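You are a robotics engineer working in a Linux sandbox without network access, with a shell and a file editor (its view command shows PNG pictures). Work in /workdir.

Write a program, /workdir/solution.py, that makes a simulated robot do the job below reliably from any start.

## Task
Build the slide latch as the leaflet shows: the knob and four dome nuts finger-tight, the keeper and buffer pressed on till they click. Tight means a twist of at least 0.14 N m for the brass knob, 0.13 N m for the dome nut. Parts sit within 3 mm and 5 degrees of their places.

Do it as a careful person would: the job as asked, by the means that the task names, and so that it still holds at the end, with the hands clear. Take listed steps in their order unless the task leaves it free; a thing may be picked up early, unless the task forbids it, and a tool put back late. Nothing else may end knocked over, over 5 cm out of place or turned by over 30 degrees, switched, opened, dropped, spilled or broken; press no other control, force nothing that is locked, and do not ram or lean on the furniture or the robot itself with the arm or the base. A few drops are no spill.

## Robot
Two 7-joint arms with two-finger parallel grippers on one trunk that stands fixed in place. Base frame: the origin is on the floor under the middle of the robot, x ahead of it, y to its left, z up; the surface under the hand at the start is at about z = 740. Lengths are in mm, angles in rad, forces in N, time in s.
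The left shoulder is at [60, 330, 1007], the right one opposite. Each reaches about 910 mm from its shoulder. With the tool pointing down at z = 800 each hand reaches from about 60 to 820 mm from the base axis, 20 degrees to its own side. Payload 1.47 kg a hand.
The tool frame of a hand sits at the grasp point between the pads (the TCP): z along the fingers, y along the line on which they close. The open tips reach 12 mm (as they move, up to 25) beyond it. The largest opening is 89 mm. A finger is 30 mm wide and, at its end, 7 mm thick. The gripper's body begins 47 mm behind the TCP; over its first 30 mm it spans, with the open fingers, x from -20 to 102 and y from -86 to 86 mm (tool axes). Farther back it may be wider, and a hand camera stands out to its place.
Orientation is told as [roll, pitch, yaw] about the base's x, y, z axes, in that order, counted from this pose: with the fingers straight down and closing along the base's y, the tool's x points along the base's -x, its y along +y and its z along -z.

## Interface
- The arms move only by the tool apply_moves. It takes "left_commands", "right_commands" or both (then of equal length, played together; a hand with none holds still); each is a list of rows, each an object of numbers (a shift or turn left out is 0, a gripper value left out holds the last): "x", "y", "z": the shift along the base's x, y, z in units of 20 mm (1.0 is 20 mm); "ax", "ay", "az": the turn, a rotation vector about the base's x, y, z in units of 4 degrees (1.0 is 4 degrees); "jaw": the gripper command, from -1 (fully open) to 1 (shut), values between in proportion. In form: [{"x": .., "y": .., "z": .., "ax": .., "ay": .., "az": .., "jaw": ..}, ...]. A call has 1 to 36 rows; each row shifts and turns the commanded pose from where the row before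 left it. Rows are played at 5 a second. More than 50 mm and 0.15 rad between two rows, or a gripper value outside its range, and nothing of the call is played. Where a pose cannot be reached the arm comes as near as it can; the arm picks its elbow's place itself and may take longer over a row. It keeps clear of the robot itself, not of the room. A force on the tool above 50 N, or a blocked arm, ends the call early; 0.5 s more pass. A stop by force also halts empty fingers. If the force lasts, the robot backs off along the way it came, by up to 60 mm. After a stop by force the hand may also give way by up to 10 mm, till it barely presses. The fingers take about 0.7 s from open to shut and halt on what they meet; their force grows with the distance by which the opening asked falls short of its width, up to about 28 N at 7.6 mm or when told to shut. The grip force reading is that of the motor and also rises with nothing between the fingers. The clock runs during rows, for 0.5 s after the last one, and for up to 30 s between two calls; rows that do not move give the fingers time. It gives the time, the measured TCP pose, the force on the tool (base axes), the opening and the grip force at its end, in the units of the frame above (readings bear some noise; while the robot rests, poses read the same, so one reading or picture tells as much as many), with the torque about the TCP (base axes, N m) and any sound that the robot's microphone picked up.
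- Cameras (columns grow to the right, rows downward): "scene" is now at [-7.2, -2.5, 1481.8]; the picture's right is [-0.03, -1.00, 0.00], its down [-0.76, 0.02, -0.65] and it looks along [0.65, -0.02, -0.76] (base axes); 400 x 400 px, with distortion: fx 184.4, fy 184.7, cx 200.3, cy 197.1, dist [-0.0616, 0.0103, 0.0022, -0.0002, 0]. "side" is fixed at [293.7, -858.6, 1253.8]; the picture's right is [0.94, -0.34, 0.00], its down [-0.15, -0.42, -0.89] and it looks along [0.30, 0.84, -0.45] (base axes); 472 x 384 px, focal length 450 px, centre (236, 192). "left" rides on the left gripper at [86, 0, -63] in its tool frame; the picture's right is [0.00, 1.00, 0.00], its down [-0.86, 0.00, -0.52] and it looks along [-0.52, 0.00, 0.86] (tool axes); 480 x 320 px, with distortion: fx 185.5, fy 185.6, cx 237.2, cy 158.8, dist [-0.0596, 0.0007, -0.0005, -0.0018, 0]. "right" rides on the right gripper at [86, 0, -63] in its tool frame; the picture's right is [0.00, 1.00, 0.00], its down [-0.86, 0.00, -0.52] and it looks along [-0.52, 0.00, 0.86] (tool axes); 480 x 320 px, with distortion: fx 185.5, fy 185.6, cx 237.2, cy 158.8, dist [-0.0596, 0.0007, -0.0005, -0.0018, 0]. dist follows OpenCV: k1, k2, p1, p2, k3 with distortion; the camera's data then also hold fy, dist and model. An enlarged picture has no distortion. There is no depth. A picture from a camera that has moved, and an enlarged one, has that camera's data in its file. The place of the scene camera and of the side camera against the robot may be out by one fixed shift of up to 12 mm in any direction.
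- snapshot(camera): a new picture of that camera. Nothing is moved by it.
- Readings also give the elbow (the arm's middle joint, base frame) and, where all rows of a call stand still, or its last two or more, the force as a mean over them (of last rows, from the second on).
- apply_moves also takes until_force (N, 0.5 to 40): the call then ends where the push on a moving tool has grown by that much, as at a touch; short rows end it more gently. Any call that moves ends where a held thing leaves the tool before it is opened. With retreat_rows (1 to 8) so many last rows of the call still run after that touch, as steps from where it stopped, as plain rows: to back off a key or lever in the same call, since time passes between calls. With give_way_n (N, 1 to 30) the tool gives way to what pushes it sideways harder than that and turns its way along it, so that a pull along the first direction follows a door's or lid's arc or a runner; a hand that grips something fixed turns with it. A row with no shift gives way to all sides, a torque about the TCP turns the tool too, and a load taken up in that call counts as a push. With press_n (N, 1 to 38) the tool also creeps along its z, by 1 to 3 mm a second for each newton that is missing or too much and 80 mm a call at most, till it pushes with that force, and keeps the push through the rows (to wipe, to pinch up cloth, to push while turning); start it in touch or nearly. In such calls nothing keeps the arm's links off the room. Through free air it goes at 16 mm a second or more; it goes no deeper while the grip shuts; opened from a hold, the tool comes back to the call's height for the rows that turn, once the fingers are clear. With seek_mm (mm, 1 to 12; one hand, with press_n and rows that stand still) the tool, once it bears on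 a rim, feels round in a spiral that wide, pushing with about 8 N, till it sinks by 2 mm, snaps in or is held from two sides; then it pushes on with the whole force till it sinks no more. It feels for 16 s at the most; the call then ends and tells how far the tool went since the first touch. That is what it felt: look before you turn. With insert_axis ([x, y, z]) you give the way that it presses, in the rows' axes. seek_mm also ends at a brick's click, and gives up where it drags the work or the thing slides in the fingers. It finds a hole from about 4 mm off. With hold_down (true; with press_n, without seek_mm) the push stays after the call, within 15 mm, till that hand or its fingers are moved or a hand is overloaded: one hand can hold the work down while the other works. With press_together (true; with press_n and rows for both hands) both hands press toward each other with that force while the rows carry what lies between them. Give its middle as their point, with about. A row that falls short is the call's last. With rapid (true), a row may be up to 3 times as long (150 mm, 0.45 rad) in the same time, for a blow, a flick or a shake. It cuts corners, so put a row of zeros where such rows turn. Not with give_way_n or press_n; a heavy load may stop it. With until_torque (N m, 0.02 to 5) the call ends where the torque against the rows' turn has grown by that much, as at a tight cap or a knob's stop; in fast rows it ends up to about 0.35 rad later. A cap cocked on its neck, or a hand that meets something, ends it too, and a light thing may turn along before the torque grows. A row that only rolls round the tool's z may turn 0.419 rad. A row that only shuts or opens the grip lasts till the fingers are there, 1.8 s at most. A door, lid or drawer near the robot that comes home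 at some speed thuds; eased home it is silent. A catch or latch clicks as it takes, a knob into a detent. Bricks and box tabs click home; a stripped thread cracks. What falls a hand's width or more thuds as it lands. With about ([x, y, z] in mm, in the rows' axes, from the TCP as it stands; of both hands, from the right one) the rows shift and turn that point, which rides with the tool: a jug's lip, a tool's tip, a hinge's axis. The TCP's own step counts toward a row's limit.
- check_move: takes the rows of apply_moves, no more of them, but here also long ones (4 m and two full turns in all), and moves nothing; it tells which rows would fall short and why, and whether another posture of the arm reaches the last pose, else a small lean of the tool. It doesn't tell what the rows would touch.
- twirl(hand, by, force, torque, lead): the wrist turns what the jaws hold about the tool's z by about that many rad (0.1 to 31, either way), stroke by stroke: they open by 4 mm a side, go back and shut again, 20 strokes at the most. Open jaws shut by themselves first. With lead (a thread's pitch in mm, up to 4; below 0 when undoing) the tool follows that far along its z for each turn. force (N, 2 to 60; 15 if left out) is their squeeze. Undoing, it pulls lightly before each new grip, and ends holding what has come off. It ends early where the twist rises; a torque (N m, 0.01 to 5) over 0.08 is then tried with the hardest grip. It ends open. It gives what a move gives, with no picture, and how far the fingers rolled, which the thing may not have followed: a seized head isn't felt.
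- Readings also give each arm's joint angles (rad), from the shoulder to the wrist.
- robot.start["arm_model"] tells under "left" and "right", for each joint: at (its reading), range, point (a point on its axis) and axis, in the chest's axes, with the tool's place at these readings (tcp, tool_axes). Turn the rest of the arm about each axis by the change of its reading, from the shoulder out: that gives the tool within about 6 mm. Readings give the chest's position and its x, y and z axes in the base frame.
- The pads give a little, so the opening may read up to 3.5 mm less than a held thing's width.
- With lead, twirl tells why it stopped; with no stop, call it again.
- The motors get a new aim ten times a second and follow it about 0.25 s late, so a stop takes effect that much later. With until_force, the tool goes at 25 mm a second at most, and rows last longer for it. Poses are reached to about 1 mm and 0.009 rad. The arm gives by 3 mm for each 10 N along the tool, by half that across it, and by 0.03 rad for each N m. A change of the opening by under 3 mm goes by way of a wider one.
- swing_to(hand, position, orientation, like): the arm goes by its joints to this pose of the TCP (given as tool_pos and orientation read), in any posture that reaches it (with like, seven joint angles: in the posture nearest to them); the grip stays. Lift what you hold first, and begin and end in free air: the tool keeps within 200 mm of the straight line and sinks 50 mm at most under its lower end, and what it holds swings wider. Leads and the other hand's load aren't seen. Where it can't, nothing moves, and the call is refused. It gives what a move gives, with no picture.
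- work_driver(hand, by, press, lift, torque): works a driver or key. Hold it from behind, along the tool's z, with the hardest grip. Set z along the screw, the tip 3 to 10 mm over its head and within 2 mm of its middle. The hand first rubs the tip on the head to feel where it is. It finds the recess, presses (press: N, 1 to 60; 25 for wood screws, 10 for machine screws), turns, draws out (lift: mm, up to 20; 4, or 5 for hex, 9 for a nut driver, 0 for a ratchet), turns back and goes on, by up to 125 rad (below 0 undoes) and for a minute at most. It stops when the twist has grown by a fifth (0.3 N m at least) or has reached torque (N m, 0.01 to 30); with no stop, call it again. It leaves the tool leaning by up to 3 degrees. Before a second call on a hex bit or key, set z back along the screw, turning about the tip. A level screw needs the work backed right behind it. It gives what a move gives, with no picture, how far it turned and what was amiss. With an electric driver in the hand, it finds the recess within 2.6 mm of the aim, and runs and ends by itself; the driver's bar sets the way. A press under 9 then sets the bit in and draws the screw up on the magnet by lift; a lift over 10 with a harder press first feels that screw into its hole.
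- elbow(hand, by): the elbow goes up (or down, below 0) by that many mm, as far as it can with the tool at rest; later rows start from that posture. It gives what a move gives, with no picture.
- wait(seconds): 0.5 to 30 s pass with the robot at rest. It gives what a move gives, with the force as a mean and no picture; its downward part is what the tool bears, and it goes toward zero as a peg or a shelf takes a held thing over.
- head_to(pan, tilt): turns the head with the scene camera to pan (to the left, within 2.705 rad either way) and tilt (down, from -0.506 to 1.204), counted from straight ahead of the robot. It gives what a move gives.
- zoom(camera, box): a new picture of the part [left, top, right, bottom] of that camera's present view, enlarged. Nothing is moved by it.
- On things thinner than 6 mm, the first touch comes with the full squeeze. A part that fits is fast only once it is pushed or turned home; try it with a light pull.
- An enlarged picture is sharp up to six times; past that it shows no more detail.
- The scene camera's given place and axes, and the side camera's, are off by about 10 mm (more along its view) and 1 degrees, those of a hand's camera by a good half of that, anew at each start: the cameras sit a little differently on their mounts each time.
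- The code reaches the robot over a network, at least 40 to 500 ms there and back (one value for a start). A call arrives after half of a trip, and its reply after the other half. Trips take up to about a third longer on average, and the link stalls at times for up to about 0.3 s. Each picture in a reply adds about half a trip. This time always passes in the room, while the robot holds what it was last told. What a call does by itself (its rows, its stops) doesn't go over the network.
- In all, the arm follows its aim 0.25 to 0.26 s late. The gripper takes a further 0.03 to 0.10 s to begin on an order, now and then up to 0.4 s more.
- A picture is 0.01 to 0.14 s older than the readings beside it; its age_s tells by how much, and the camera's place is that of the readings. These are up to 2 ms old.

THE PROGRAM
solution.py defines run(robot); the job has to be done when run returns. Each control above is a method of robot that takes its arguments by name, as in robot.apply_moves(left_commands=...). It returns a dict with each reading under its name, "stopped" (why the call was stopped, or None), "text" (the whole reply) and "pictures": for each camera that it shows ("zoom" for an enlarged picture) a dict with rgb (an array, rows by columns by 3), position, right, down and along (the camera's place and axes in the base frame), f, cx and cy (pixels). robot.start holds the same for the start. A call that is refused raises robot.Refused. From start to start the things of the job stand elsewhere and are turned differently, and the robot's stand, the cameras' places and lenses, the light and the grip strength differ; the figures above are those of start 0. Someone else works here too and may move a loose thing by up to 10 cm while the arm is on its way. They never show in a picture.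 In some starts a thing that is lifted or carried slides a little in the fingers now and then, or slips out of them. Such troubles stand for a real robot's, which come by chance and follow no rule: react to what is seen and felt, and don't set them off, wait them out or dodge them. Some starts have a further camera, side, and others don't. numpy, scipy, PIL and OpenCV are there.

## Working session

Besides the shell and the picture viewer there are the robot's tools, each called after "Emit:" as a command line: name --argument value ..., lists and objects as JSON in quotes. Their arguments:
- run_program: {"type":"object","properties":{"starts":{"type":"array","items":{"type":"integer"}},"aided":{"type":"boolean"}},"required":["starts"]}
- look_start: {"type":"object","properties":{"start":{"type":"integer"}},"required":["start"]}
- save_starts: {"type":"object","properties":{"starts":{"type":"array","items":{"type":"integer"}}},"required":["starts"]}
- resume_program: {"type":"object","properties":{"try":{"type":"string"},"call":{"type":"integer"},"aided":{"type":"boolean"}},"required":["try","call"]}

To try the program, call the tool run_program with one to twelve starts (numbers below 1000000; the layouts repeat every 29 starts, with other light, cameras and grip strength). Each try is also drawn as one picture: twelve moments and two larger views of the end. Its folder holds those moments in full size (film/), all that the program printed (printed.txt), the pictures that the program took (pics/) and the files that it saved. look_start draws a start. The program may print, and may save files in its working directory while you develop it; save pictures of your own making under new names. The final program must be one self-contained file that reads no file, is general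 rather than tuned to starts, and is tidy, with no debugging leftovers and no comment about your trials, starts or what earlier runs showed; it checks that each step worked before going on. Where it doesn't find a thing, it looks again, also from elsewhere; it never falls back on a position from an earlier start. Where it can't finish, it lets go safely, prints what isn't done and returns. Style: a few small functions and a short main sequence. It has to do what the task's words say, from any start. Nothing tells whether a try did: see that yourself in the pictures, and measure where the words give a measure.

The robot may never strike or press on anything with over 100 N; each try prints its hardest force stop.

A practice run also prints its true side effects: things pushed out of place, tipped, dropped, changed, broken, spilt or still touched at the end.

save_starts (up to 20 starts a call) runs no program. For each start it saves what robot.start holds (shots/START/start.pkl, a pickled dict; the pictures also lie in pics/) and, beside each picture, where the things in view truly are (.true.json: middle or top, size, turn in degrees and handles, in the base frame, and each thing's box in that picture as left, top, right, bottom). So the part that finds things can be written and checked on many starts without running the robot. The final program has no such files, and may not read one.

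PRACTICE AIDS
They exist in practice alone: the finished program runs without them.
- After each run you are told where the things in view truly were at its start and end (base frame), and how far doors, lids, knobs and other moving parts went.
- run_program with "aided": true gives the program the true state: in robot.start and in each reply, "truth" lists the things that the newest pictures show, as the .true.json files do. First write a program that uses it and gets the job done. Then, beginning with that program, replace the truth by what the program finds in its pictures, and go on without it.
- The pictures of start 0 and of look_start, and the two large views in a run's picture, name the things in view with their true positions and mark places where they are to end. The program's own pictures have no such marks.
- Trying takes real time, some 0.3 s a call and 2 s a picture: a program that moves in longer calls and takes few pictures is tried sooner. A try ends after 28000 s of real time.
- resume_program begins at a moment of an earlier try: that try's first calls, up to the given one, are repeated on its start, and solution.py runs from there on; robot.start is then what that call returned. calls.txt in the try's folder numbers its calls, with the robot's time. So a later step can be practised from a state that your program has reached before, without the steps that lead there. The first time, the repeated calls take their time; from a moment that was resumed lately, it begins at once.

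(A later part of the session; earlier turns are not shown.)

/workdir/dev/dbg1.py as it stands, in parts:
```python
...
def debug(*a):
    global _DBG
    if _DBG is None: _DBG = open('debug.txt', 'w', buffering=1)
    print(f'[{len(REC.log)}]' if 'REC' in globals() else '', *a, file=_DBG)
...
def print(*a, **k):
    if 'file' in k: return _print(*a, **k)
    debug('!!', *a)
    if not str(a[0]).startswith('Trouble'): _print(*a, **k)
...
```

```bash
cd /workdir; python3 dev/events.py 029 | tail -6; du -sh dev/data; cat > dev/brief.sh <<'E'
#!/bin/bash
grep -E "INJECT|!!|examined|truth|aside|closed.* [0-9.]+ (0\.[3-9]|1\.)|in place" runs/$1/debug.txt | python3 -c "
import sys,re
out=[]
for l in sys.stdin:
    l=re.sub(r'\s+',' ',l.strip()); l=re.sub(r'(\d)\.\d*([ \]])',r'\1\2',l) if 'truth' in l else l
    if 'truth' in l: out[-1]+=' |'+re.sub(r'guess.*','',l.split('truth')[1])
    else: out.append(l.replace('Trouble: ','').replace('examined','ex')[:110])
last=None
for l in out:
    k=l.split('] ',1)[1]
    if k!=last and 'left the tool)' not in l: print(l)
    last=k
" | tail -n +${3:-1} | head -${2:-70}
E
for s in 62 63 64; do echo == $s; dev/brief.sh 029_start$s 36; done
```

```text
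/workdir/runs/029_start62 39
/workdir/runs/029_start63 0
/workdir/runs/029_start64 17
/workdir/runs/029_start65 34
/workdir/runs/029_start66 30
/workdir/runs/029_start67 49
296M	dev/data
== 62
[76] INJECT liner [624. 16. 786.] lean 0.0
[97] ex liner 0.82 [625.45 20.43 781.33] tilt 10 | [625.0, 21.0, 782] tilt 10 yaw -93 
[106] aside [494.9 -14.99] drop -4.0 tilt 0 0 hand 0.0
[122] ex liner 0.9 [495.37 -15.17 747.66] tilt 0 | [495.0, -15.0, 748] tilt 0 yaw 0 
[161] ex liner 0.95 [390.1 238.67 747.28] tilt 0 | [390.0, 239.0, 748] tilt 0 yaw -24 
[199] aside [494.9 -14.99] drop -4.0 tilt 0 0 hand 0.01
[200] INJECT slide bar [556. 32. 786.] lean -0.15
[222] ex slide bar 0.46 [572.13 2.42 786.83] tilt 139 | [555.0, 31.0, 748] tilt 0 yaw 88 
[231] ex slide bar 0.37 [879.42 174.36 749.06] tilt 6 | [555.0, 31.0, 748] tilt 0 yaw 88 
[240] ex slide bar 0.51 [773.91 449.97 747.22] tilt 143 | [555.0, 31.0, 748] tilt 0 yaw 88 
[249] ex slide bar 0.33 [569.96 379.32 763.05] tilt 99 | [555.0, 31.0, 748] tilt 0 yaw 88 
[311] ex slide bar 0.5 [575.04 1.09 780.68] tilt 110 | [555.0, 31.0, 748] tilt 0 yaw 88 
[320] ex slide bar 0.27 [543.73 414.66 747.4 ] tilt 4 | [555.0, 31.0, 748] tilt 0 yaw 88 
[320] !! no slide bar is to be seen.
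[340] ex slide bar 0.35 [564.09 379.05 765.22] tilt 101 | [555.0, 31.0, 748] tilt 0 yaw 88 
[402] ex slide bar 0.47 [570.17 -3.98 774.23] tilt 91 | [555.0, 31.0, 748] tilt 0 yaw 88 
[411] ex slide bar 0.35 [569.94 379.92 763.65] tilt 99 | [555.0, 31.0, 748] tilt 0 yaw 88 
[411] !! no slide bar is to be seen.
[433] ex slide bar 0.34 [564.86 381.01 750.65] tilt 90 | [555.0, 31.0, 748] tilt 0 yaw 88 
[495] ex slide bar 0.45 [570.05 -3.56 774.31] tilt 91 | [555.0, 31.0, 748] tilt 0 yaw 88 
[504] ex slide bar 0.26 [543.93 414.72 747.07] tilt 2 | [555.0, 31.0, 748] tilt 0 yaw 88 
[504] !! no slide bar is to be seen.
[525] ex slide bar 0.33 [566.21 378.9 749.3 ] tilt 90 | [555.0, 31.0, 748] tilt 0 yaw 88 
[587] ex slide bar 0.39 [563.33 10.97 786.81] tilt 7 | [555.0, 31.0, 748] tilt 0 yaw 88 
[596] ex slide bar 0.35 [569.79 379.64 763.61] tilt 102 | [555.0, 31.0, 748] tilt 0 yaw 88 
[596] !! no slide bar is to be seen.
[616] ex slide bar 0.35 [524.91 379.39 757.21] tilt 86 | [555.0, 31.0, 748] tilt 0 yaw 88 
[678] ex slide bar 0.36 [578.16 -0.84 756.98] tilt 140 | [555.0, 31.0, 748] tilt 0 yaw 88 
[687] ex slide bar 0.29 [544.06 413.9 747.67] tilt 1 | [555.0, 31.0, 748] tilt 0 yaw 88 
[687] !! no slide bar is to be seen.
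[707] ex slide bar 0.33 [570.55 379.91 760.95] tilt 101 | [555.0, 31.0, 748] tilt 0 yaw 88 
[769] ex slide bar 0.31 [577.84 -0.66 759.18] tilt 139 | [555.0, 31.0, 748] tilt 0 yaw 88 
[778] ex slide bar 0.34 [551.9 409.63 751.93] tilt 3 | [555.0, 31.0, 748] tilt 0 yaw 88 
[778] !! no slide bar is to be seen.
[799] ex slide bar 0.4 [564.62 380.38 757.47] tilt 81 | [555.0, 31.0, 748] tilt 0 yaw 88 
[861] ex slide bar 0.49 [561.6 -16.94 810.85] tilt 150 | [555.0, 31.0, 748] tilt 0 yaw 88 
== 63
[75] INJECT liner [568. 33. 822.] lean -0.45
[80] !! the left hand did not get where it should (out of reach).
[113] !! RESULT unknown the left hand did not get where it should (out of reach)
[116] !! Stopped, since the left hand did not get where it should (out of reach). Not fitted: liner, liner, sl
[116] !! calls 116 pictures 21 real s 114
== 64
[71] INJECT liner [637. 24. 823.] lean 0.0
[93] ex liner 0.95 [716.46 156.48 747.34] tilt 0 | [717.0, 156.0, 748] tilt 0 yaw 53 
[130] ex liner 0.32 [883.28 119.54 778.96] tilt 92 | [675.0, 15.0, 780] tilt 0 yaw 90 
[139] ex liner 0.91 [563.49 39.92 747.47] tilt 0 | [564.0, 40.0, 748] tilt 0 yaw 103 
[151] aside [520. -14.97] drop -4.0 tilt 0 0 hand 0.01
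[170] ex liner 0.83 [520.57 -15.5 747.52] tilt 0 | [520.0, -15.0, 748] tilt 0 yaw -90 
[214] INJECT slide bar [619. -38. 822.] lean 0.15
[235] ex slide bar 0.87 [646.58 -35.98 786.57] tilt 12 | [646.0, -36.0, 787] tilt 14 yaw 55 
[244] aside [520. -14.97] drop 0.8 tilt 0 0 hand 0.0
[262] ex slide bar 0.96 [520.67 -16.48 747.87] tilt 3 | [521.0, -17.0, 748] tilt 0 yaw 90 
[306] INJECT guide [662. 27. 821.] lean 0.3
[329] ex guide 0.95 [506.38 196.42 751.09] tilt 0 | [506.0, 197.0, 751] tilt 0 yaw -74 
[368] ex guide 0.92 [604.13 154.1 750.93] tilt 1 | [604.0, 154.0, 751] tilt 0 yaw -33 
[477] INJECT dome nut [653. -78. 823.] lean 0.0
[495] ex dome nut 0.86 [ 546.91 -131.78 749.99] tilt 1 | [547.0, -132.0, 749] tilt 0 yaw 29 
[565] ex dome nut 0.89 [ 731.28 -325.29 749.5 ] tilt 1 | [731.0, -325.0, 749] tilt 0 yaw 124 
[630] ex dome nut 0.36 [867.75 116.07 765.62] tilt 97 | [703.0, 15.0, 806] tilt 0 yaw 134 
[640] ex dome nut 0.85 [ 787.45 -106.24 747.84] tilt 91 | [787.0, -106.0, 748] tilt 90 yaw 39 
[645] closed 17.0 18.5 1.6 0.28
[645] aside [520. -24.36] drop -4.0 tilt 90 90 hand 0.03
[663] ex dome nut 0.84 [523.47 -9.33 747.96] tilt 126 | [524.0, -9.0, 748] tilt 125 yaw -147 
[669] aside [520. -5.58] drop 1.6 tilt 90 90 hand 0.43
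[688] ex dome nut 0.87 [520.11 -16.02 748.28] tilt 102 | [520.0, -16.0, 748] tilt 102 yaw 7 
[693] closed 19.4 18.5 1.4 0.38
[693] aside [520. -14.97] drop 14.8 tilt 0 14 hand 1.15
[711] ex dome nut 0.9 [515.51 -10.08 749.88] tilt 1 | [515.0, -10.0, 749] tilt 0 yaw 13 
[727] INJECT dome nut [647. -76. 821.] lean 0.0
[745] ex dome nut 0.9 [647.15 -74.96 813.59] tilt 0 | [647.0, -75.0, 813] tilt 0 yaw -4 
[808] in place slide bar 0.88 [ 0.1 -0.6 0. ]
[820] INJECT knob [675. -30. 822.] lean 0.0
[840] ex knob 0.94 [674.57 -28.65 813.83] tilt 0 | [675.0, -29.0, 813] tilt 0 yaw 97 
[843] in place slide bar 0.89 [ 0.56 -0.37 0. ]
[901] in place slide bar 0.84 [-0.16 1.03 0. ]
[965] !! RESULT ok t 2128.2
[968] !! calls 968 pictures 182 real s 1529
```

```bash
cd /workdir; ls; ls dev dev/src; wc -l dev/src/*; cat dev/build.sh
```

```text
dev
pics
runs
shots
solution.py
start0
dev:
brief.sh
build.sh
data
dbg0.py
dbg1.py
debug.py
e1.py
e2.py
e3.py
e4.py
e5.py
e6.py
e7.py
e8.py
ed.py
ev.py
events.py
heard.py
i1.py
inject.py
lib0.py
load.py
mont.py
showev.py
showlog.py
showviews.py
src
src_026
src_old
t10.py
t11.py
t12.py
t13.py
t4.py
t5.py
t6.py
t7.py
t8.py
t9.py
t_mc.py
t_plan.py
t_rescue.py
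t_scan.py
t_truth.py
vis0.py
x0.py
x1.py

dev/src:
1_geometry.py
2_shapes.py
3_vision.py
4_arms.py
5_base.py
6_bench.py
7_plan.py
8_handling.py
9_main.py
   96 dev/src/1_geometry.py
  257 dev/src/2_shapes.py
  193 dev/src/3_vision.py
  180 dev/src/4_arms.py
   60 dev/src/5_base.py
  264 dev/src/6_bench.py
  209 dev/src/7_plan.py
  393 dev/src/8_handling.py
  159 dev/src/9_main.py
 1811 total
#!/bin/bash
# usage: build.sh MAXDIGIT extra.py...
cd /workdir; n=$1; shift
(for f in dev/src/[1-$n]*.py; do cat $f; echo; echo; done; cat "$@" dev/debug.py) > solution.py
python3 -m py_compile solution.py && rm -rf __pycache__
```

```bash
cd /workdir; cat dev/src/1_geometry.py dev/src/2_shapes.py
```

```text
"""Builds the slide latch: liners, bar, guides, dome nuts, knob, buffer and keeper.

Lengths are in mm and angles in rad. A pose is a 4 x 4 matrix in the robot's base frame.
A part's own frame lies in the middle of its underside, with z up.
"""
from contextlib import suppress
from dataclasses import dataclass, replace
from functools import cached_property, lru_cache
from itertools import product

import cv2
import numpy as np
from numpy.linalg import inv, norm
from scipy import ndimage
from scipy.optimize import least_squares
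from scipy.spatial import ConvexHull
from scipy.spatial.transform import Rotation

PI = np.pi
TABLE_Z = 740.0
PLATE_Z = TABLE_Z + 35


class Trouble(Exception):
    """A step did not work."""


# ---------------------------------------------------------------- geometry

def frame(x=0.0, y=0.0, z=0.0, yaw=0.0, pitch=0.0, roll=0.0):
    pose = np.eye(4)
    pose[:3, :3] = Rotation.from_euler("xyz", [roll, pitch, yaw]).as_matrix()
    pose[:3, 3] = x, y, z
    return pose


def nudge(step):
    """The pose for a shift and a rotation vector, six numbers in all."""
    pose = np.eye(4)
    pose[:3, :3] = Rotation.from_rotvec(step[3:6]).as_matrix()
    pose[:3, 3] = step[:3]
    return pose


def carry(pose, points):
    return np.asarray(points, float) @ pose[:3, :3].T + pose[:3, 3]


def shifted(pose, shift):
    pose = pose.copy()
    pose[:3, 3] += shift
    return pose


def raised(pose, height):
    return shifted(pose, (0, 0, height))


def turned(pose, point, rotvec):
    """The pose after a turn about a point."""
    return nudge(np.r_[point, rotvec]) @ shifted(pose, -np.asarray(point))


def shift_between(start, end):
    return end[:3, 3] - start[:3, 3]


def turn_between(start, end):
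    return Rotation.from_matrix(end[:3, :3] @ start[:3, :3].T).as_rotvec()


def yaw_of(pose):
    return np.arctan2(pose[1, 0] - pose[0, 1], pose[0, 0] + pose[1, 1])


def tilt_of(pose):
    return np.arccos(np.clip(pose[2, 2], -1, 1))


def wrap(angle, period=2 * PI):
    return (angle + period / 2) % period - period / 2


def box(xs, ys, zs):
    return np.stack(np.meshgrid(xs, ys, zs, indexing="ij"), -1).reshape(-1, 3).astype(float)


def faces(corners):
    """The planes that bound a convex solid."""
    return np.unique(ConvexHull(corners).equations.round(3), axis=0)


def lattice(corners, step):
    """Points that fill the box around these corners."""
    return box(*(np.linspace(low, high, int((high - low) / step) + 2)
                 for low, high in zip(corners.min(0), corners.max(0))))
# ---------------------------------------------------------------- shapes

class Shape:
    """Points on a thing's sharp edges and round skin, and the convex solids that make up its body."""

    def __init__(self):
        self.points = np.zeros((0, 3))
        self.ways = np.zeros((0, 3))  # the tangent of an edge, the normal of the skin
        self.skin = np.zeros(0, bool)
        self.solids = []

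    @cached_property
    def hulls(self):
        return [faces(corners) for corners in self.solids]

    def add(self, points, ways, skin=False):
        self.points = np.vstack([self.points, points])
        self.ways = np.vstack([self.ways, np.broadcast_to(ways, points.shape)])
        self.skin = np.r_[self.skin, np.full(len(points), skin)]
        return self

    def edges(self, starts, ends, step):
        for start, end in zip(starts, ends):
            length = norm(end - start)
            way = (end - start) / length
            self.add(start + np.linspace(1, length - 1, np.clip(int(length / step), 2, 32))[:, None] * way, way)
        return self

    def outline(self, corners, step):
        corners = np.array(corners, float)
        return self.edges(corners, np.roll(corners, 1, 0), step)

    def prism(self, section, depth, step):
        near = np.array(section, float)
        return self.outline(near, step).outline(near + depth, step).edges(near, near + depth, step)

    def ring(self, x, y, z, radius, count=None):
        angle = np.linspace(0, 2 * PI, count or int(8 + 4 * radius), endpoint=False)
        cos, sin = np.cos(angle), np.sin(angle)
        return self.add(np.c_[x + radius * cos, y + radius * sin, z + 0 * angle], np.c_[-sin, cos, 0 * angle])

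    def solid(self, corners):
        self.solids.append(np.array(corners, float))
        return self

    def post(self, x, y, profile):
        angle = np.linspace(0, 2 * PI, 16, endpoint=False)
        return self.solid([(x + r * np.cos(a), y + r * np.sin(a), z) for r, z in profile for a in angle])

    def lathe(self, profile):
        """A convex solid of revolution; the profile lists (radius, z) from below."""
        profile = np.array(profile, float)
        angle = np.linspace(0, 2 * PI, 96, endpoint=False)
        cos, sin = np.cos(angle), np.sin(angle)
        for (radius, z), slope in zip(profile, np.gradient(profile, axis=0)):
            out, up = slope / norm(slope)
            self.add(np.c_[radius * cos, radius * sin, z + 0 * cos], np.c_[up * cos, up * sin, 0 * cos - out], True)
        return self.post(0, 0, np.vstack([profile[:-1:3], profile[-1]]))


def rectangle(left, right, half, z):
    return [(left, -half, z), (right, -half, z), (right, half, z), (left, half, z)]


def channel_shape(length, outer, inner, back, web, lips, step):
    """A U-section along x: its back, the inner face of its web and its lips lie at these heights."""
    side = [(outer, back), (outer, lips), (inner, lips), (inner, web)]
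    section = [(-length / 2, y, z) for y, z in side] + [(-length / 2, -y, z) for y, z in side[::-1]]
    shape, ends = Shape().prism(section, (length, 0, 0), step), (-length / 2, length / 2)
    for sign in (-1, 1):
        shape.solid(box(ends, (sign * inner, sign * outer), (back, lips)))
    return shape.solid(box(ends, (-outer, outer), (back, web)))


def liner_shape():
    return channel_shape(23.9, 15.45, 11.65, 0.1, 5, 15.9, 1.2)


def guide_shape():
    shape = channel_shape(23.7, 39.9, 16.2, 21.8, 13.3, 0.2, 2)
    for y, z in product((-28, 28), (0.2, 21.8)):
        shape.ring(0, y, z, 5.8)
    return shape


def keeper_shape():
    return channel_shape(33.8, 34.9, 13.5, 21.9, 14.4, 0.1, 2).ring(0, 25, 0.1, 3.6).ring(0, -25, 0.1, 3.6)


def bar_shape():
    shape = Shape().outline(rectangle(-10.9, 10.9, 84.9, 0.4), 2).outline(rectangle(-10.6, 10.6, 84.5, 9.8), 1)
    shape.ring(0, 0, 16.3, 2.9, 36)
    return shape.solid(box((-11, 11), (-85, 85), (0, 10))).post(0, 0, [(3.6, 10), (3.6, 15.5)])


def nut_shape():
    hexagon = np.array([(9.8 * np.cos(a), 9.8 * np.sin(a), 0.1) for a in np.arange(1, 12, 2) * PI / 6])
    shape = Shape().prism(hexagon, (0, 0, 8.2), 1.2).ring(0, 0, 0.1, 5.2).solid(np.vstack([hexagon, hexagon + (0, 0, 8.2)]))
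    return shape.lathe([(7.9 * np.cos(a), 10.3 + 8.5 * np.sin(a)) for a in np.linspace(-0.2, 1.4, 17)])


def knob_shape():
    radii = [9.4, 11.6, 13.0, 13.9, 14.5, 14.8, 14.9, 14.95, 15, 15, 14.95, 14.85, 14.65, 14.4, 14, 13.5, 12.9, 12,
             10.4, 7.3]
    shape = Shape().ring(0, 0, 0.1, 4.2).ring(0, 0, 0.1, 12.9).ring(0, 0, 8, 12.9)
    shape.lathe([(13, z) for z in np.linspace(0.5, 7.5, 6)])
    return shape.lathe([(8, z) for z in np.linspace(8, 20, 7)]).lathe(np.c_[radii, np.arange(20.4, 40)])


def buffer_shape():
    shape = Shape().ring(0, 0, 0.1, 3.6, 36).ring(0, 0, 0.1, 10).ring(0, 0, 15.9, 10).ring(0, 0, 17.9, 7.9)
    return shape.post(0, 0, [(10, 15.9), (7.9, 17.9)]).lathe([(10, z) for z in np.linspace(0.5, 15.9, 11)])


def base_shape():
    """The base with its origin on the plate, midway between the pockets, and x toward the keeper."""
    shape = Shape()
    for left, right, half, z in ((-149.8, 149.8, 54.8, -6.3), (-135, 80, 43, 0), (86, 135, 43, 0)):
        shape.outline(rectangle(left, right, half, z - 0.6), 4).solid(box((left, right), (-half, half), (-35, z)))
    for sign in (-1, 1):
        for x in (-45, 45):
            shape.ring(x, 28 * sign, 29.4, 4).post(x, 28 * sign, [(5, 0), (5, 29)])
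        shape.ring(-125, 32 * sign, 0.1, 3.9).ring(0, 34 * sign, 0.1, 3.9)
    for x, y in ((-116, 0), (108, -25), (108, 25)):
        shape.ring(x, y, 9.4, 2.1).post(x, y, [(3, 0), (3, 9)])
    return shape


def tip_depth(opening):
    """How far the finger tips reach beyond the TCP."""
    return np.interp(opening, (22, 36, 45, 67, 89), (25.2, 24.6, 23.7, 19.7, 12))


def finger_solids(opening, margin=0.0):
    """The pads, their backs and the knuckles, in the tool frame."""
    tip, inner = tip_depth(opening), opening / 2
    pieces = ((15, 0, 7, 0, 39), (9, 5, 12.5, 7, 45), (15, -1, 20, 38, 75))
    return [box((-half - margin, half + margin), (sign * (inner + near - margin), sign * (inner + far + margin)),
                (tip - low + margin, tip - high))
            for half, near, far, low, high in pieces for sign in (-1, 1)]


@lru_cache(None)
def hand_points(opening):
    """Points throughout the fingers, the gripper's body with its camera, and the wrist, in the tool frame."""
    fingers = [lattice(solid, step) for solid, step in zip(finger_solids(opening), (5, 5, 8, 8, 12, 12))]
    body = [lattice(box((-22, 22), (-86, 86), (-47, -77)), 16), lattice(box((66, 114), (-22, 22), (-50, -90)), 20),
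            lattice(box((-62, 66), (-24, 24), (-82,)), 20), lattice(box((-40, 40), (-70, 70), (-100,)), 25),
            lattice(box((-65, 65), (-65, 65), (-135, -300)), 45)]
    return np.vstack(fingers + body)


@dataclass(frozen=True)
class Handle:
    """A way to take an upright part: across this direction and width, with the finger tips this high."""
    yaw: float
    width: float
    tips: float
    slack: float  # how far from the pads' middle the part may sit
    offset: float = 0.0  # how far from the part's middle the fingers meet
    play: float = 10.0  # by how much the jaws open to let go


@dataclass(frozen=True, eq=False)
class Kind:
    """A sort of part. It looks the same after a turn by period; only its first handle suits its seat."""
    name: str
    shape: Shape
    colour: str
    period: float
    entry: float  # the height over its seat at which it is still clear of it
    waist: float  # the height at which it is taken when it has fallen
    joint: str
    rests: tuple  # the other ways in which it can lie
    handles: tuple

    @property
    def turns(self):
        return np.arange(0, 2 * PI - 0.01, self.period or PI / 6)

    @cached_property
    def bounds(self):
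        corners = np.vstack(self.shape.solids)
        return box(*np.c_[corners.min(0), corners.max(0)])

    @cached_property
    def size(self):
        return np.ptp(self.bounds, axis=0).max()

    def lying(self, turn, x, y, floor):
        """The pose, turned like this, in which the part's middle is over x, y and it just touches the floor."""
        middle = carry(turn, self.bounds.mean(0))
        lowest = carry(turn, np.vstack(self.shape.solids))[:, 2].min()
        return shifted(turn, (x - middle[0], y - middle[1], floor - lowest))


BASE = base_shape()
ON_SIDE, ON_FLANK, ON_BACK = frame(pitch=PI / 2), frame(roll=PI / 2), frame(pitch=PI)
LINER = Kind("liner", liner_shape(), "grey", PI, 7, 8, "loose", (ON_SIDE, ON_FLANK, ON_BACK),
             (Handle(0, 24, 5, 0), Handle(0, 24, 1.3, 14), Handle(PI / 2, 31, 2, 15), Handle(PI / 2, 4, 7, 14, 13.5)))
BAR = Kind("slide bar", bar_shape(), "grey", PI, 15, 5, "loose", (ON_SIDE, frame(pitch=2.46), ON_BACK),
           (Handle(0, 22, 1.5, 22), *(Handle(yaw, 8, 10.8, 11) for yaw in np.arange(6) * PI / 6)))
GUIDE = Kind("guide", guide_shape(), "dark", PI, 34, 15, "loose", (ON_SIDE, ON_BACK),
             (Handle(0, 24, 14, 22), Handle(PI / 2, 80, 4, 15)))
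NUT = Kind("dome nut", nut_shape(), "grey", PI / 3, 14, 5, "thread", (ON_SIDE, frame(pitch=1.8), frame(roll=1.9)),
           (Handle(0, 17, 1.3, 10), *(Handle(yaw, 18.5, 1.3, 11) for yaw in (-PI / 12, PI / 12, PI / 6))))
KNOB = Kind("knob", knob_shape(), "brass", 0, 11, 29, "thread", (frame(pitch=1.5), ON_BACK), (Handle(0, 30, 18, 8),))
BUFFER = Kind("buffer", buffer_shape(), "red", 0, 14, 9, "snap", (ON_SIDE, ON_BACK), (Handle(0, 20, 3, 10),))
KEEPER = Kind("keeper", keeper_shape(), "brass", PI, 14, 15, "snap", (ON_SIDE, ON_BACK),
              (Handle(0, 34, 13.5, 15), Handle(PI / 2, 70, 4, 15)))
KINDS = LINER, BAR, GUIDE, NUT, KNOB, BUFFER, KEEPER
EDGES = Handle(0, 10, 0, 0, play=30), Handle(PI, 10, 0, 0, play=30)  # across the thickness of a bar that has rolled over

STEPS = [(LINER, frame(-45, 0, -3)), (LINER, frame(45, 0, -3)), (BAR, frame(0, 0, 2, PI / 2)),
         (GUIDE, frame(-45)), (GUIDE, frame(45)), *((NUT, frame(x, y, 22)) for y in (28, -28) for x in (-45, 45)),
         (KNOB, frame(0, 0, 12)), (BUFFER, frame(-116)), (KEEPER, frame(108))]
BAR_STEP = 2


@dataclass(eq=False)
class Part:
    kind: Kind
    pose: np.ndarray

    @property
    def solids(self):
        return [carry(self.pose, solid) for solid in self.kind.shape.solids]

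    @property
    def middle(self):
        return carry(self.pose, self.kind.bounds.mean(0))

    @property
    def upright(self):
        return tilt_of(self.pose) < 0.07

    @property
    def aloft(self):
        """Whether it lies on the base or leans on it."""
        return self.middle[2] > TABLE_Z + 24

    def covers(self, point, margin):
        return (np.abs(carry(inv(self.pose), point) - self.kind.bounds.mean(0))
                < np.ptp(self.kind.bounds, axis=0) / 2 + margin).all()

    def offset(self, seat):
        """How far it is from the seat, in the seat's axes."""
        return (inv(seat) @ self.pose)[:3, 3]

    def seated(self, seat, height=1.8):
        play = 2.2, 8 if self.kind is BAR else 2.2, height
        aligned = self.kind.period < PI or abs(wrap(yaw_of(self.pose) - yaw_of(seat), PI)) < 0.07
        return self.upright and aligned and (np.abs(self.offset(seat)) < play).all()

    def surroundings(self, margin):
        corners = carry(self.pose, self.kind.bounds)
        return np.vstack([corners + shift for shift in box((-margin, margin), (-margin, margin), (0,))])
```

```bash
cd /workdir; cat dev/src/3_vision.py dev/src/4_arms.py dev/src/5_base.py
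```

```text
# ---------------------------------------------------------------- vision

MAP_SIZE = (900, 1400)


def on_map(points):
    """Column and row on the map of the table, which shows it as the robot faces it."""
    return (700, 1050) - np.asarray(points)[..., 1::-1]


def paint(picture, pixels, value):
    cv2.fillConvexPoly(picture, cv2.convexHull(np.round(pixels).astype(np.int32)), value)


def disc(size):
    return cv2.getStructuringElement(cv2.MORPH_ELLIPSE, (size, size))


def morph(mask, operation, size):
    return cv2.morphologyEx(np.uint8(mask), operation, disc(size)) > 0


def grown(mask, margin):
    return morph(mask, cv2.MORPH_DILATE, 2 * margin + 1)


def hidden(hulls, points, eye):
    """Which of the points lie behind one of the convex hulls, seen from the eye."""
    behind = np.zeros(len(points), bool)
    for planes in hulls:
        start, end = (planes[:, :3] @ np.atleast_2d(place).T + planes[:, 3:] + 0.25 for place in (points, eye))
        if not ((start.min(1, initial=1) > 0) & (end[:, 0] > 0)).any():
            crossing = start / np.where(start == end, 1, start - end)
            enter = np.where(start > 0, np.where(end <= 0, crossing, 2), 0).max(0)
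            leave = np.where((start <= 0) & (end > 0), crossing, 1).min(0)
            behind |= enter < leave
    return behind


class View:
    """An enlarged picture, the camera's pose and the solids that may stand in the way."""

    def __init__(self, rgb, focal, centre, camera, screens=()):
        self.rgb, self.focal, self.centre, self.camera = rgb, focal, centre, camera
        self.size = np.array(rgb.shape[1::-1])
        self.screens = list(screens)

    @cached_property
    def hulls(self):
        """Each screen's faces, and the corners of the box that it takes up in the picture."""
        return [(faces(corners), self.pixels(corners).min(0), self.pixels(corners).max(0)) for corners in self.screens]

    def pixels(self, points, pose=np.eye(4)):
        seen = carry(inv(self.camera) @ pose, points)
        return seen[..., :2] / np.maximum(seen[..., 2:], 1) * self.focal + self.centre

    def scale(self, pose):
        """Pixels per mm at this pose."""
        return self.focal / (inv(self.camera) @ pose)[2, 3]

    def ground(self, pixel, z):
        """The point at height z that this pixel shows."""
        ray = self.camera[:3, :3] @ np.r_[(pixel - self.centre) / self.focal, 1]
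        return self.camera[:3, 3] + ray * (z - self.camera[2, 3]) / ray[2]

    def colours(self, pixels):
        pixels = np.asarray(pixels, np.float32)
        return cv2.remap(self.rgb, pixels[..., 0], pixels[..., 1], cv2.INTER_CUBIC, borderMode=cv2.BORDER_REPLICATE)

    def inside(self, pixels, border=4):
        return ((pixels > border) & (pixels < self.size - border)).all(-1)

    def covered(self, solids):
        """A mask of the pixels that these solids cover."""
        mask = np.zeros(self.rgb.shape[:2], np.uint8)
        for corners in solids:
            paint(mask, self.pixels(corners), 1)
        return mask > 0

    def from_above(self):
        """The same sight redrawn on the map of the table, a pixel to the mm, and a mask of what it shows."""
        eye = self.camera[:3, 3]
        camera = frame(*eye, -PI / 2, 0, PI)
        top = View(np.zeros(MAP_SIZE), eye[2] - TABLE_Z, on_map(eye), camera, self.screens)
        corners = box((500, 600), (0, 100), (TABLE_Z,))
        warp = cv2.getPerspectiveTransform(*(view.pixels(corners).astype(np.float32) for view in (self, top)))
        top.rgb = cv2.warpPerspective(self.rgb, warp, MAP_SIZE[::-1], borderMode=cv2.BORDER_REPLICATE)
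        shown = cv2.warpPerspective(np.float32(~self.covered(self.screens)), warp, MAP_SIZE[::-1]) > 0.99
        return top, shown

    def contour(self, shape, pose):
        """The shape's points that show as edges, their pixels and the edges' normals."""
        eye = (inv(pose) @ self.camera)[:3, 3]
        sight = eye - shape.points
        sight /= norm(sight, axis=1, keepdims=True)
        facing = np.abs((sight * shape.ways).sum(1))
        shown = np.where(shape.skin, facing < 0.034, facing < 0.96) & self.inside(self.pixels(shape.points, pose))
        tangents = np.where(shape.skin[:, None], np.cross(shape.ways, sight), shape.ways)[shown]
        points = shape.points[shown]
        pixels = self.pixels(points, pose)
        first, last = pixels.min(0, initial=np.inf), pixels.max(0, initial=0)
        screens = [planes for planes, low, high in self.hulls if min(*(last - low), *(high - first)) > 0]
        shown = ~hidden(shape.hulls, points, eye) & ~hidden(screens, carry(pose, points), self.camera[:3, 3])
        points, pixels = points[shown], pixels[shown]
        along = self.pixels(points + 0.1 * tangents[shown], pose) - pixels
        return points, pixels, along[:, ::-1] * (-1, 1) / norm(along, axis=1, keepdims=True)

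    def edge_offsets(self, pixels, normals, reach):
        """How far along each normal the likeliest edge lies, in pixels, and how strong it is."""
        steps = np.arange(-np.ceil(reach) - 1, np.ceil(reach) + 1.1, 0.5)
        lines = pixels[:, None] + normals[:, None] * steps[:, None]
        sideways = normals[:, None, ::-1] * (1, -1)
        profile = np.mean([self.colours(lines + sideways * shift) for shift in (-2, -1, 0, 1, 2)], 0)
        slope, steps = norm(profile[:, 2:] - profile[:, :-2], axis=2), steps[2:-2]
        before, here, after = slope[:, :-2], slope[:, 1:-1], slope[:, 2:]
        merit = np.sqrt(here) * (here > before) * (here >= after) * np.exp(-(steps / reach) ** 2)
        best = np.arange(len(pixels)), merit.argmax(1)
        vertex = (before - after)[best] / np.minimum((before - 2 * here + after)[best], -1e-6) / 4
        return steps[best[1]] + np.clip(vertex, -0.5, 0.5), here[best] * (merit[best] > 0)

    def edge_field(self, shrink):
        """The local edge direction as cosine and sine of twice its angle, faded out where there is no edge."""
        small = cv2.resize(self.rgb, None, fx=shrink, fy=shrink, interpolation=cv2.INTER_AREA)
        across, down = (cv2.Sobel(small, -1, *order) / 8 for order in ((1, 0), (0, 1)))
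        tensor = np.dstack([(across ** 2 - down ** 2).sum(2), 2 * (across * down).sum(2)])
        field = tensor / ((across ** 2 + down ** 2).sum(2, keepdims=True) + 25)
        return cv2.GaussianBlur(field, (0, 0), 0.7)

    def matcher(self, shape, point, shifts):
        """A function that scores a pose near the point, for each of the shifts, by the edges that it lies on."""
        shrink = min(1.0, 1.3 / self.scale(frame(*point)))
        offsets = np.round((self.pixels(point + shifts) - self.pixels(point)) * shrink).astype(int)
        span = np.abs(offsets).max() + 1
        field = np.pad(self.edge_field(shrink), ((span, span + 2), (span, span + 2), (0, 0)))
        cells = (offsets + span) @ (1, 2 * span + 1)

        def scores(pose):
            _, pixels, normals = self.contour(shape, pose)
            doubled = np.c_[normals[:, 0] ** 2 - normals[:, 1] ** 2, 2 * normals.prod(1)].astype(np.float32)
            total = np.zeros((2 * span + 1,) * 2, np.float32)
            for (u, v), way in zip(((pixels + 0.5) * shrink).astype(int), doubled):
                total += field[v:v + 2 * span + 1, u:u + 2 * span + 1] @ way
            return total.ravel()[cells] / (len(pixels) + 10)

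        return scores


def search(shape, views, guesses, radius, rises=(0,)):
    """The guess that matches the views best, shifted by up to the radius and by one of the rises: (score, pose)."""
    steps = np.linspace(-radius, radius, 2 * int(radius / 0.75) + 1)
    shifts = box(steps, steps, rises)
    matchers = [view.matcher(shape, carry(guesses[0], shape.points.mean(0)), shifts) for view in views]
    best = -1.0, guesses[0]
    for guess in guesses:
        scores = sum(matcher(guess) for matcher in matchers) / len(views)
        if scores.max() > best[0]:
            best = scores.max(), shifted(guess, shifts[scores.argmax()])
    return best


def fit(shape, views, placed, spread, reaches, x=0.0):
    """Finds the unknowns x for which the shape at placed(x, view) lies on the edges in the views.

    spread is each unknown's likely size; reaches tells round by round how far to look for an edge, in mm.
    Gives x and the share of the contour that was matched.
    """
    spread = np.array(spread, float)
    x, matched = x + 0 * spread, [[False]]
    for reach in reaches:
        rows, gaps, matched = [np.diag(1 / spread)], [-x / spread], [[False] * 5]
        for view in views:
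            pose = placed(x, view)
            points, pixels, normals = view.contour(shape, pose)
            if not len(points):
                continue
            scale = view.scale(pose)
            offsets, strength = view.edge_offsets(pixels, normals, max(2.0, reach * scale))
            slopes = [((view.pixels(points, placed(x + step, view)) - pixels) * normals).sum(1) / 1e-4
                      for step in np.eye(len(x)) * 1e-4]
            weight = np.sqrt(np.minimum(strength / 8, 1) * (strength > 1.5)) / (1 + (2 * offsets / scale / reach) ** 2)
            rows.append(np.transpose(slopes) * weight[:, None] / scale / reach)
            gaps.append(offsets * weight / scale / reach)
            matched.append(np.clip(strength / 5 - 0.1, 0, 1) * (np.abs(offsets) < 0.7 + 0.33 * scale))
        x = x + np.linalg.lstsq(np.vstack(rows), np.concatenate(gaps), rcond=None)[0]
    return x, np.concatenate(matched).mean()


def refine(shape, views, pose, spread, reaches=(2, 1.5, 1, 1, 0.7, 0.5, 0.5)):
    """The pose that fits the views best, near the given one, and the share of the contour that was matched."""
    x, share = fit(shape, views, lambda x, view: pose @ nudge(x), spread, reaches)
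    return pose @ nudge(x), share


# ---------------------------------------------------------------- arms

DOWN = np.diag([-1.0, 1.0, -1.0, 1.0])
CAMERA_ON_TOOL = frame(86, 0, -63, pitch=-0.5438) @ frame(yaw=PI / 2)
REACH = 636  # from shoulder to wrist, with the elbow still a little bent
FULL_OPENING = 89
PLUMB = [0, 0, -1]


class Link:
    """The robot, its newest readings and all that it has heard."""

    def __init__(self, robot):
        self.robot = robot
        self.state = robot.start
        self.sounds = []
        self.arms = [Arm(self, "right"), Arm(self, "left")]

    def call(self, control, **arguments):
        try:
            reply = getattr(self.robot, control)(**arguments)
        except self.robot.Refused as refusal:
            raise Trouble(f"{control} was refused: {refusal}") from None
        if "left_tool_pos" in reply:
            self.state = reply
        self.sounds += str(reply.get("heard", "")).replace(",", " ").split()
        return reply


class Arm:
    def __init__(self, link, side):
        self.link, self.side = link, side
        self.sign = 1 if side == "left" else -1
        self.shoulder = np.array([60, 330 * self.sign, 1007.0])
        self.rest = frame(340, 480 * self.sign, 985, PI) @ DOWN
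        self.mount = CAMERA_ON_TOOL
        self.load = None

    def read(self, name):
        return np.array(self.link.state[f"{self.side}_{name}"], float)

    @property
    def pose(self):
        return frame(*self.read("tool_pos"), *self.read("orientation")[::-1]) @ DOWN

    @property
    def opening(self):
        return float(self.read("width"))

    @property
    def parked(self):
        return norm(shift_between(self.pose, self.rest)) < 30

    def heading(self, point):
        return np.arctan2(point[1] - self.shoulder[1], point[0] - self.shoulder[0])

    def spin(self, pose):
        """The wrist's turn at a pose: 0 with the camera on the far side, and at its stops near +-PI."""
        return wrap(yaw_of(pose @ DOWN) - self.heading(pose[:3, 3]) - PI)

    def stretch(self, pose):
        """The distance from shoulder to wrist that a pose needs."""
        way = carry(pose, (0, 0, -246.8)) - self.shoulder
        along = way @ pose[:3, 2]
        return np.hypot(along, norm(way - along * pose[:3, 2]) - 76)

    def reaches(self, pose):
        return 190 < self.stretch(pose) < REACH and abs(self.spin(pose)) < 2.45 and pose[1, 3] * self.sign > -260

    def drawn_in(self, pose):
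        """The pose, shifted toward the shoulder if it is out of reach."""
        heading = self.heading(pose[:3, 3])
        return shifted(pose, min(0, REACH + 4 - self.stretch(pose)) * np.array([np.cos(heading), np.sin(heading), 0]))

    def path(self, target, step, start=None):
        """Poses from here to the target, turning the way that the wrist's stops allow."""
        start = self.pose if start is None else start
        wound = self.sign * self.read("joint angles")[6]
        turn = self.spin(target) - wound - wrap(self.spin(start) - wound)
        turn += self.heading(target[:3, 3]) - self.heading(start[:3, 3])
        leans = [turn_between(frame(yaw=yaw_of(pose @ DOWN)), pose @ DOWN) for pose in (start, target)]
        leans = [lean @ frame(yaw=yaw_of(pose @ DOWN))[:3, :3] for lean, pose in zip(leans, (start, target))]
        shift = shift_between(start, target)
        count = int(max(norm(shift) / step, (abs(turn) + norm(leans[1] - leans[0])) / 0.14)) + 1
        return [frame(*start[:3, 3] + shift * share, yaw_of(start @ DOWN) + turn * share)
                @ nudge(np.r_[0, 0, 0, leans[0] + (leans[1] - leans[0]) * share]) @ DOWN
                for share in np.linspace(0, 1, count + 1)[1:]]

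    def play(self, steps, **options):
        """Plays the steps, each a pose of the tool or an opening of the jaws; gives the reason if it was stopped."""
        rows, pose = [], self.pose
        for step in steps:
            if np.isscalar(step):
                rows.append({"jaw": float(np.clip(1 - 2 * step / FULL_OPENING, -1, 1))})
            else:
                move = np.r_[shift_between(pose, step) / 20, np.degrees(turn_between(pose, step)) / 4]
                rows.append(dict(zip(("x", "y", "z", "ax", "ay", "az"), move.tolist())))
                pose = step
        for first in range(0, len(rows), 36):
            reply = self.link.call("apply_moves", **{f"{self.side}_commands": rows[first:first + 36]}, **options)
            if reply["stopped"]:
                return reply["stopped"]
        return None

    def follow(self, poses, opening=None):
        """Goes through the poses in free air, and makes sure that it arrives."""
        stopped = self.play(poses if opening is None or abs(opening - self.opening) < 1.5 else [opening] + poses)
        if not stopped and norm(shift_between(self.pose, poses[-1])) > 4:
            stopped = self.play(self.path(poses[-1], 20))
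        if stopped or norm(shift_between(self.pose, poses[-1])) > 8 or norm(turn_between(self.pose, poses[-1])) > 0.08:
            raise Trouble(f"the {self.side} hand did not get where it should ({stopped or 'out of reach'})")

    def move(self, target, step=45):
        self.follow([self.drawn_in(pose) for pose in self.path(target, step)])

    def settle(self, target, tolerance):
        """Works off what is left of the way to the target."""
        for gain in (1, 0.8, 0.7, 0.6, 0.6):
            shift, turn = shift_between(self.pose, target), turn_between(self.pose, target)
            if norm(shift * (1, 1, 0.7)) < tolerance and norm(turn) < 0.014:
                break
            self.follow(self.path(turned(shifted(self.pose, gain * shift), self.pose[:3, 3], gain * turn), 10))

    def feel(self, target, force, step=1.2):
        """Goes toward the target till something resists with this force; tells whether anything did."""
        stopped = self.play(self.path(target, step), until_force=force)
        if stopped and "left the tool" in stopped:
            raise Trouble("the part left the fingers")
        return bool(stopped)

    def relax(self, limit=3.5):
        """Gives way till the tool bears next to no force."""
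        for _ in range(4):
            force = self.read("contact_force")
            if norm(force) > limit:
                self.play([shifted(self.pose, force * (0.12, 0.12, 0.25))])

    def set_jaws(self, opening):
        self.play([opening])

    @property
    def tangled(self):
        return np.abs(self.read("joint angles")[[2, 4]]).max() > 0.5

    def untangle(self):
        """Swings to rest in the posture with the elbow up."""
        like = [-self.sign * self.heading(self.rest[:3, 3]), -0.3, 0, 2.4, 0, 1.0, 0]
        for _ in range(3):
            with suppress(Trouble):
                return self.link.call("swing_to", hand=self.side, position=self.rest[:3, 3].tolist(),
                                      orientation=[0, 0, PI], like=like)

    def look(self, points, screens=()):
        """An enlarged picture of these points from the hand's camera."""
        self.link.call("wait", seconds=0.5)
        camera, lens = self.pose @ self.mount, self.link.robot.start["pictures"][self.side]
        seen = carry(inv(camera), points)
        flat = seen[:, :2] / np.maximum(seen[:, 2:], 1)
        square = np.minimum((flat ** 2).sum(1, keepdims=True), 3)
        pixels = flat * (1 + lens["dist"][0] * square + lens["dist"][1] * square ** 2) * lens["f"]
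        size = np.array(lens["rgb"].shape[1::-1])
        low, high = (np.clip(corner + (lens["cx"], lens["cy"]), 0, size) for corner in (pixels.min(0), pixels.max(0)))
        half = size / 2 * np.clip(((high - low) / size).max(), 1 / 6, 0.9)
        middle = np.clip((low + high) / 2, half, size - half)
        reply = self.link.call("zoom", camera=self.side, box=np.r_[middle - half, middle + half].tolist())
        fingers = [carry(self.pose, solid) for solid in finger_solids(self.opening, 0.7)]
        picture = reply["pictures"]["zoom"]
        rgb = cv2.GaussianBlur(picture["rgb"].astype(np.float32), (0, 0), 0.8)
        return View(rgb, picture["f"], np.array([picture["cx"], picture["cy"]]) - 0.5, camera, fingers + list(screens))

    def viewpoint(self, point, distance, spin=0.0, tilt=0.0):
        """A tool pose from which the camera sees the point clear of the fingers, leaning as the reach demands."""
        heading = self.heading(point)
        pose = frame(yaw=heading + PI + spin, pitch=tilt) @ DOWN
        pose[:3, 3] = point - carry(pose @ self.mount, (0, -0.2 * distance, distance))
        for lean in np.arange(0, 0.9, 0.05):
            leant = turned(pose, point, lean * np.array([np.sin(heading), -np.cos(heading), 0]))
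            if self.stretch(leant) < REACH - 10:
                return leant
        raise Trouble(f"the {self.side} hand cannot get a look at {np.round(point)}")
# ---------------------------------------------------------------- the base and the cameras

def find_base(arm):
    """Looks over the table till it sees the base; gives its rough pose."""
    for y in (-100, -300, 100):
        arm.move(frame(400, y, 1080, 0, -0.3) @ DOWN)
        view = arm.look(box((440, 830), (y - 230, y + 320), (PLATE_Z,)))
        guesses = [frame(630, y + 45, PLATE_Z, yaw - PI / 2) for yaw in np.arange(-0.15, 0.16, 0.03)]
        _, rough = search(BASE, [view.from_above()[0]], guesses, 220)
        base, share = max((sight_base(view, rough @ frame(yaw=yaw)) for yaw in (0, PI)), key=lambda found: found[1])
        if share > 0.7:
            return frame(*view.ground(view.pixels(base[:3, 3]), PLATE_Z), yaw_of(base))
    raise Trouble("the base was not found")


def sight_base(view, base):
    """Where the base seems to be in a view whose camera pose is only roughly known, and how well it matches."""
    best = base, 0.0
    for z in (0, 5, -5, 10, -10, 15, -15):
        _, rough = search(BASE, [view], [base @ frame(z=z, yaw=yaw) for yaw in (-0.02, -0.01, 0, 0.01, 0.02)], 25)
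        found = refine(BASE, [view], rough, (3, 3, 5, 0.01, 0.01, 0.02), (3, 3, 2, 2, 1.5, 1.5, 1, 1, 0.7, 0.5, 0.5))
        best = max(best, found, key=lambda found: found[1])
        if best[1] > 0.85:
            break
    return best


def calibrate(arm, base, doubt):
    """Sets the pose of the hand's camera from views of the base; gives the base's pose, in doubt by so many mm."""
    spread = np.r_[6, 6, 6, 0.015, 0.015, 0.015, doubt * np.array([1, 1, 0.05, 0.002])]
    x, marks = 0 * spread, []

    def placed(x, view):
        return view.camera @ inv(view.camera @ nudge(x[:6])) @ base @ frame(*x[6:])

    def gaps(x):
        return np.concatenate([x / spread] + [(view.pixels(points[::20], placed(x, view)) - pixels[::20]).ravel()
                                              for view, (points, pixels, _) in marks])

    for along, spin, tilt, distance in calibration_looks(arm, base):
        arm.move(arm.viewpoint(carry(base, (along, 0, 10)), distance, spin, tilt))
        view = arm.look(carry(base, box((along - 70, along + 70), (-40, 40), (0,))))
        seen, share = sight_base(view, placed(x, view))
        if share > 0.7:
            marks.append((view, view.contour(BASE, seen)))
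            x = least_squares(gaps, x, x_scale=spread, loss="soft_l1").x
    x, share = fit(BASE, [view for view, _ in marks], placed, spread, (1, 0.7, 0.5, 0.5, 0.5), x)
    debug('calibrated', arm.side, len(marks), round(share, 2), x * np.r_[1, 1, 1, 1e3, 1e3, 1e3, 1, 1, 1, 1e3])
    if len(marks) < 3 or share < 0.7:
        raise Trouble(f"the {arm.side} camera could not be set against the base")
    arm.mount = arm.mount @ nudge(x[:6])
    return base @ frame(*x[6:])


def calibration_looks(arm, base):
    """Where along the base to look, with which spin and tilt of the hand, and from how far."""
    near = 90 * np.sign(arm.sign * base[1, 0])
    far = -near if arm.sign * base[1, 3] > -50 else 0
    return ((near / 3, 0, 0.5, 230), (near / 3, -1.7 * arm.sign, 0.1, 190), (far, 0, 0, 180), (near, 0, 0, 180),
            (near / 3, 1.7 * arm.sign, 0.1, 190))
```

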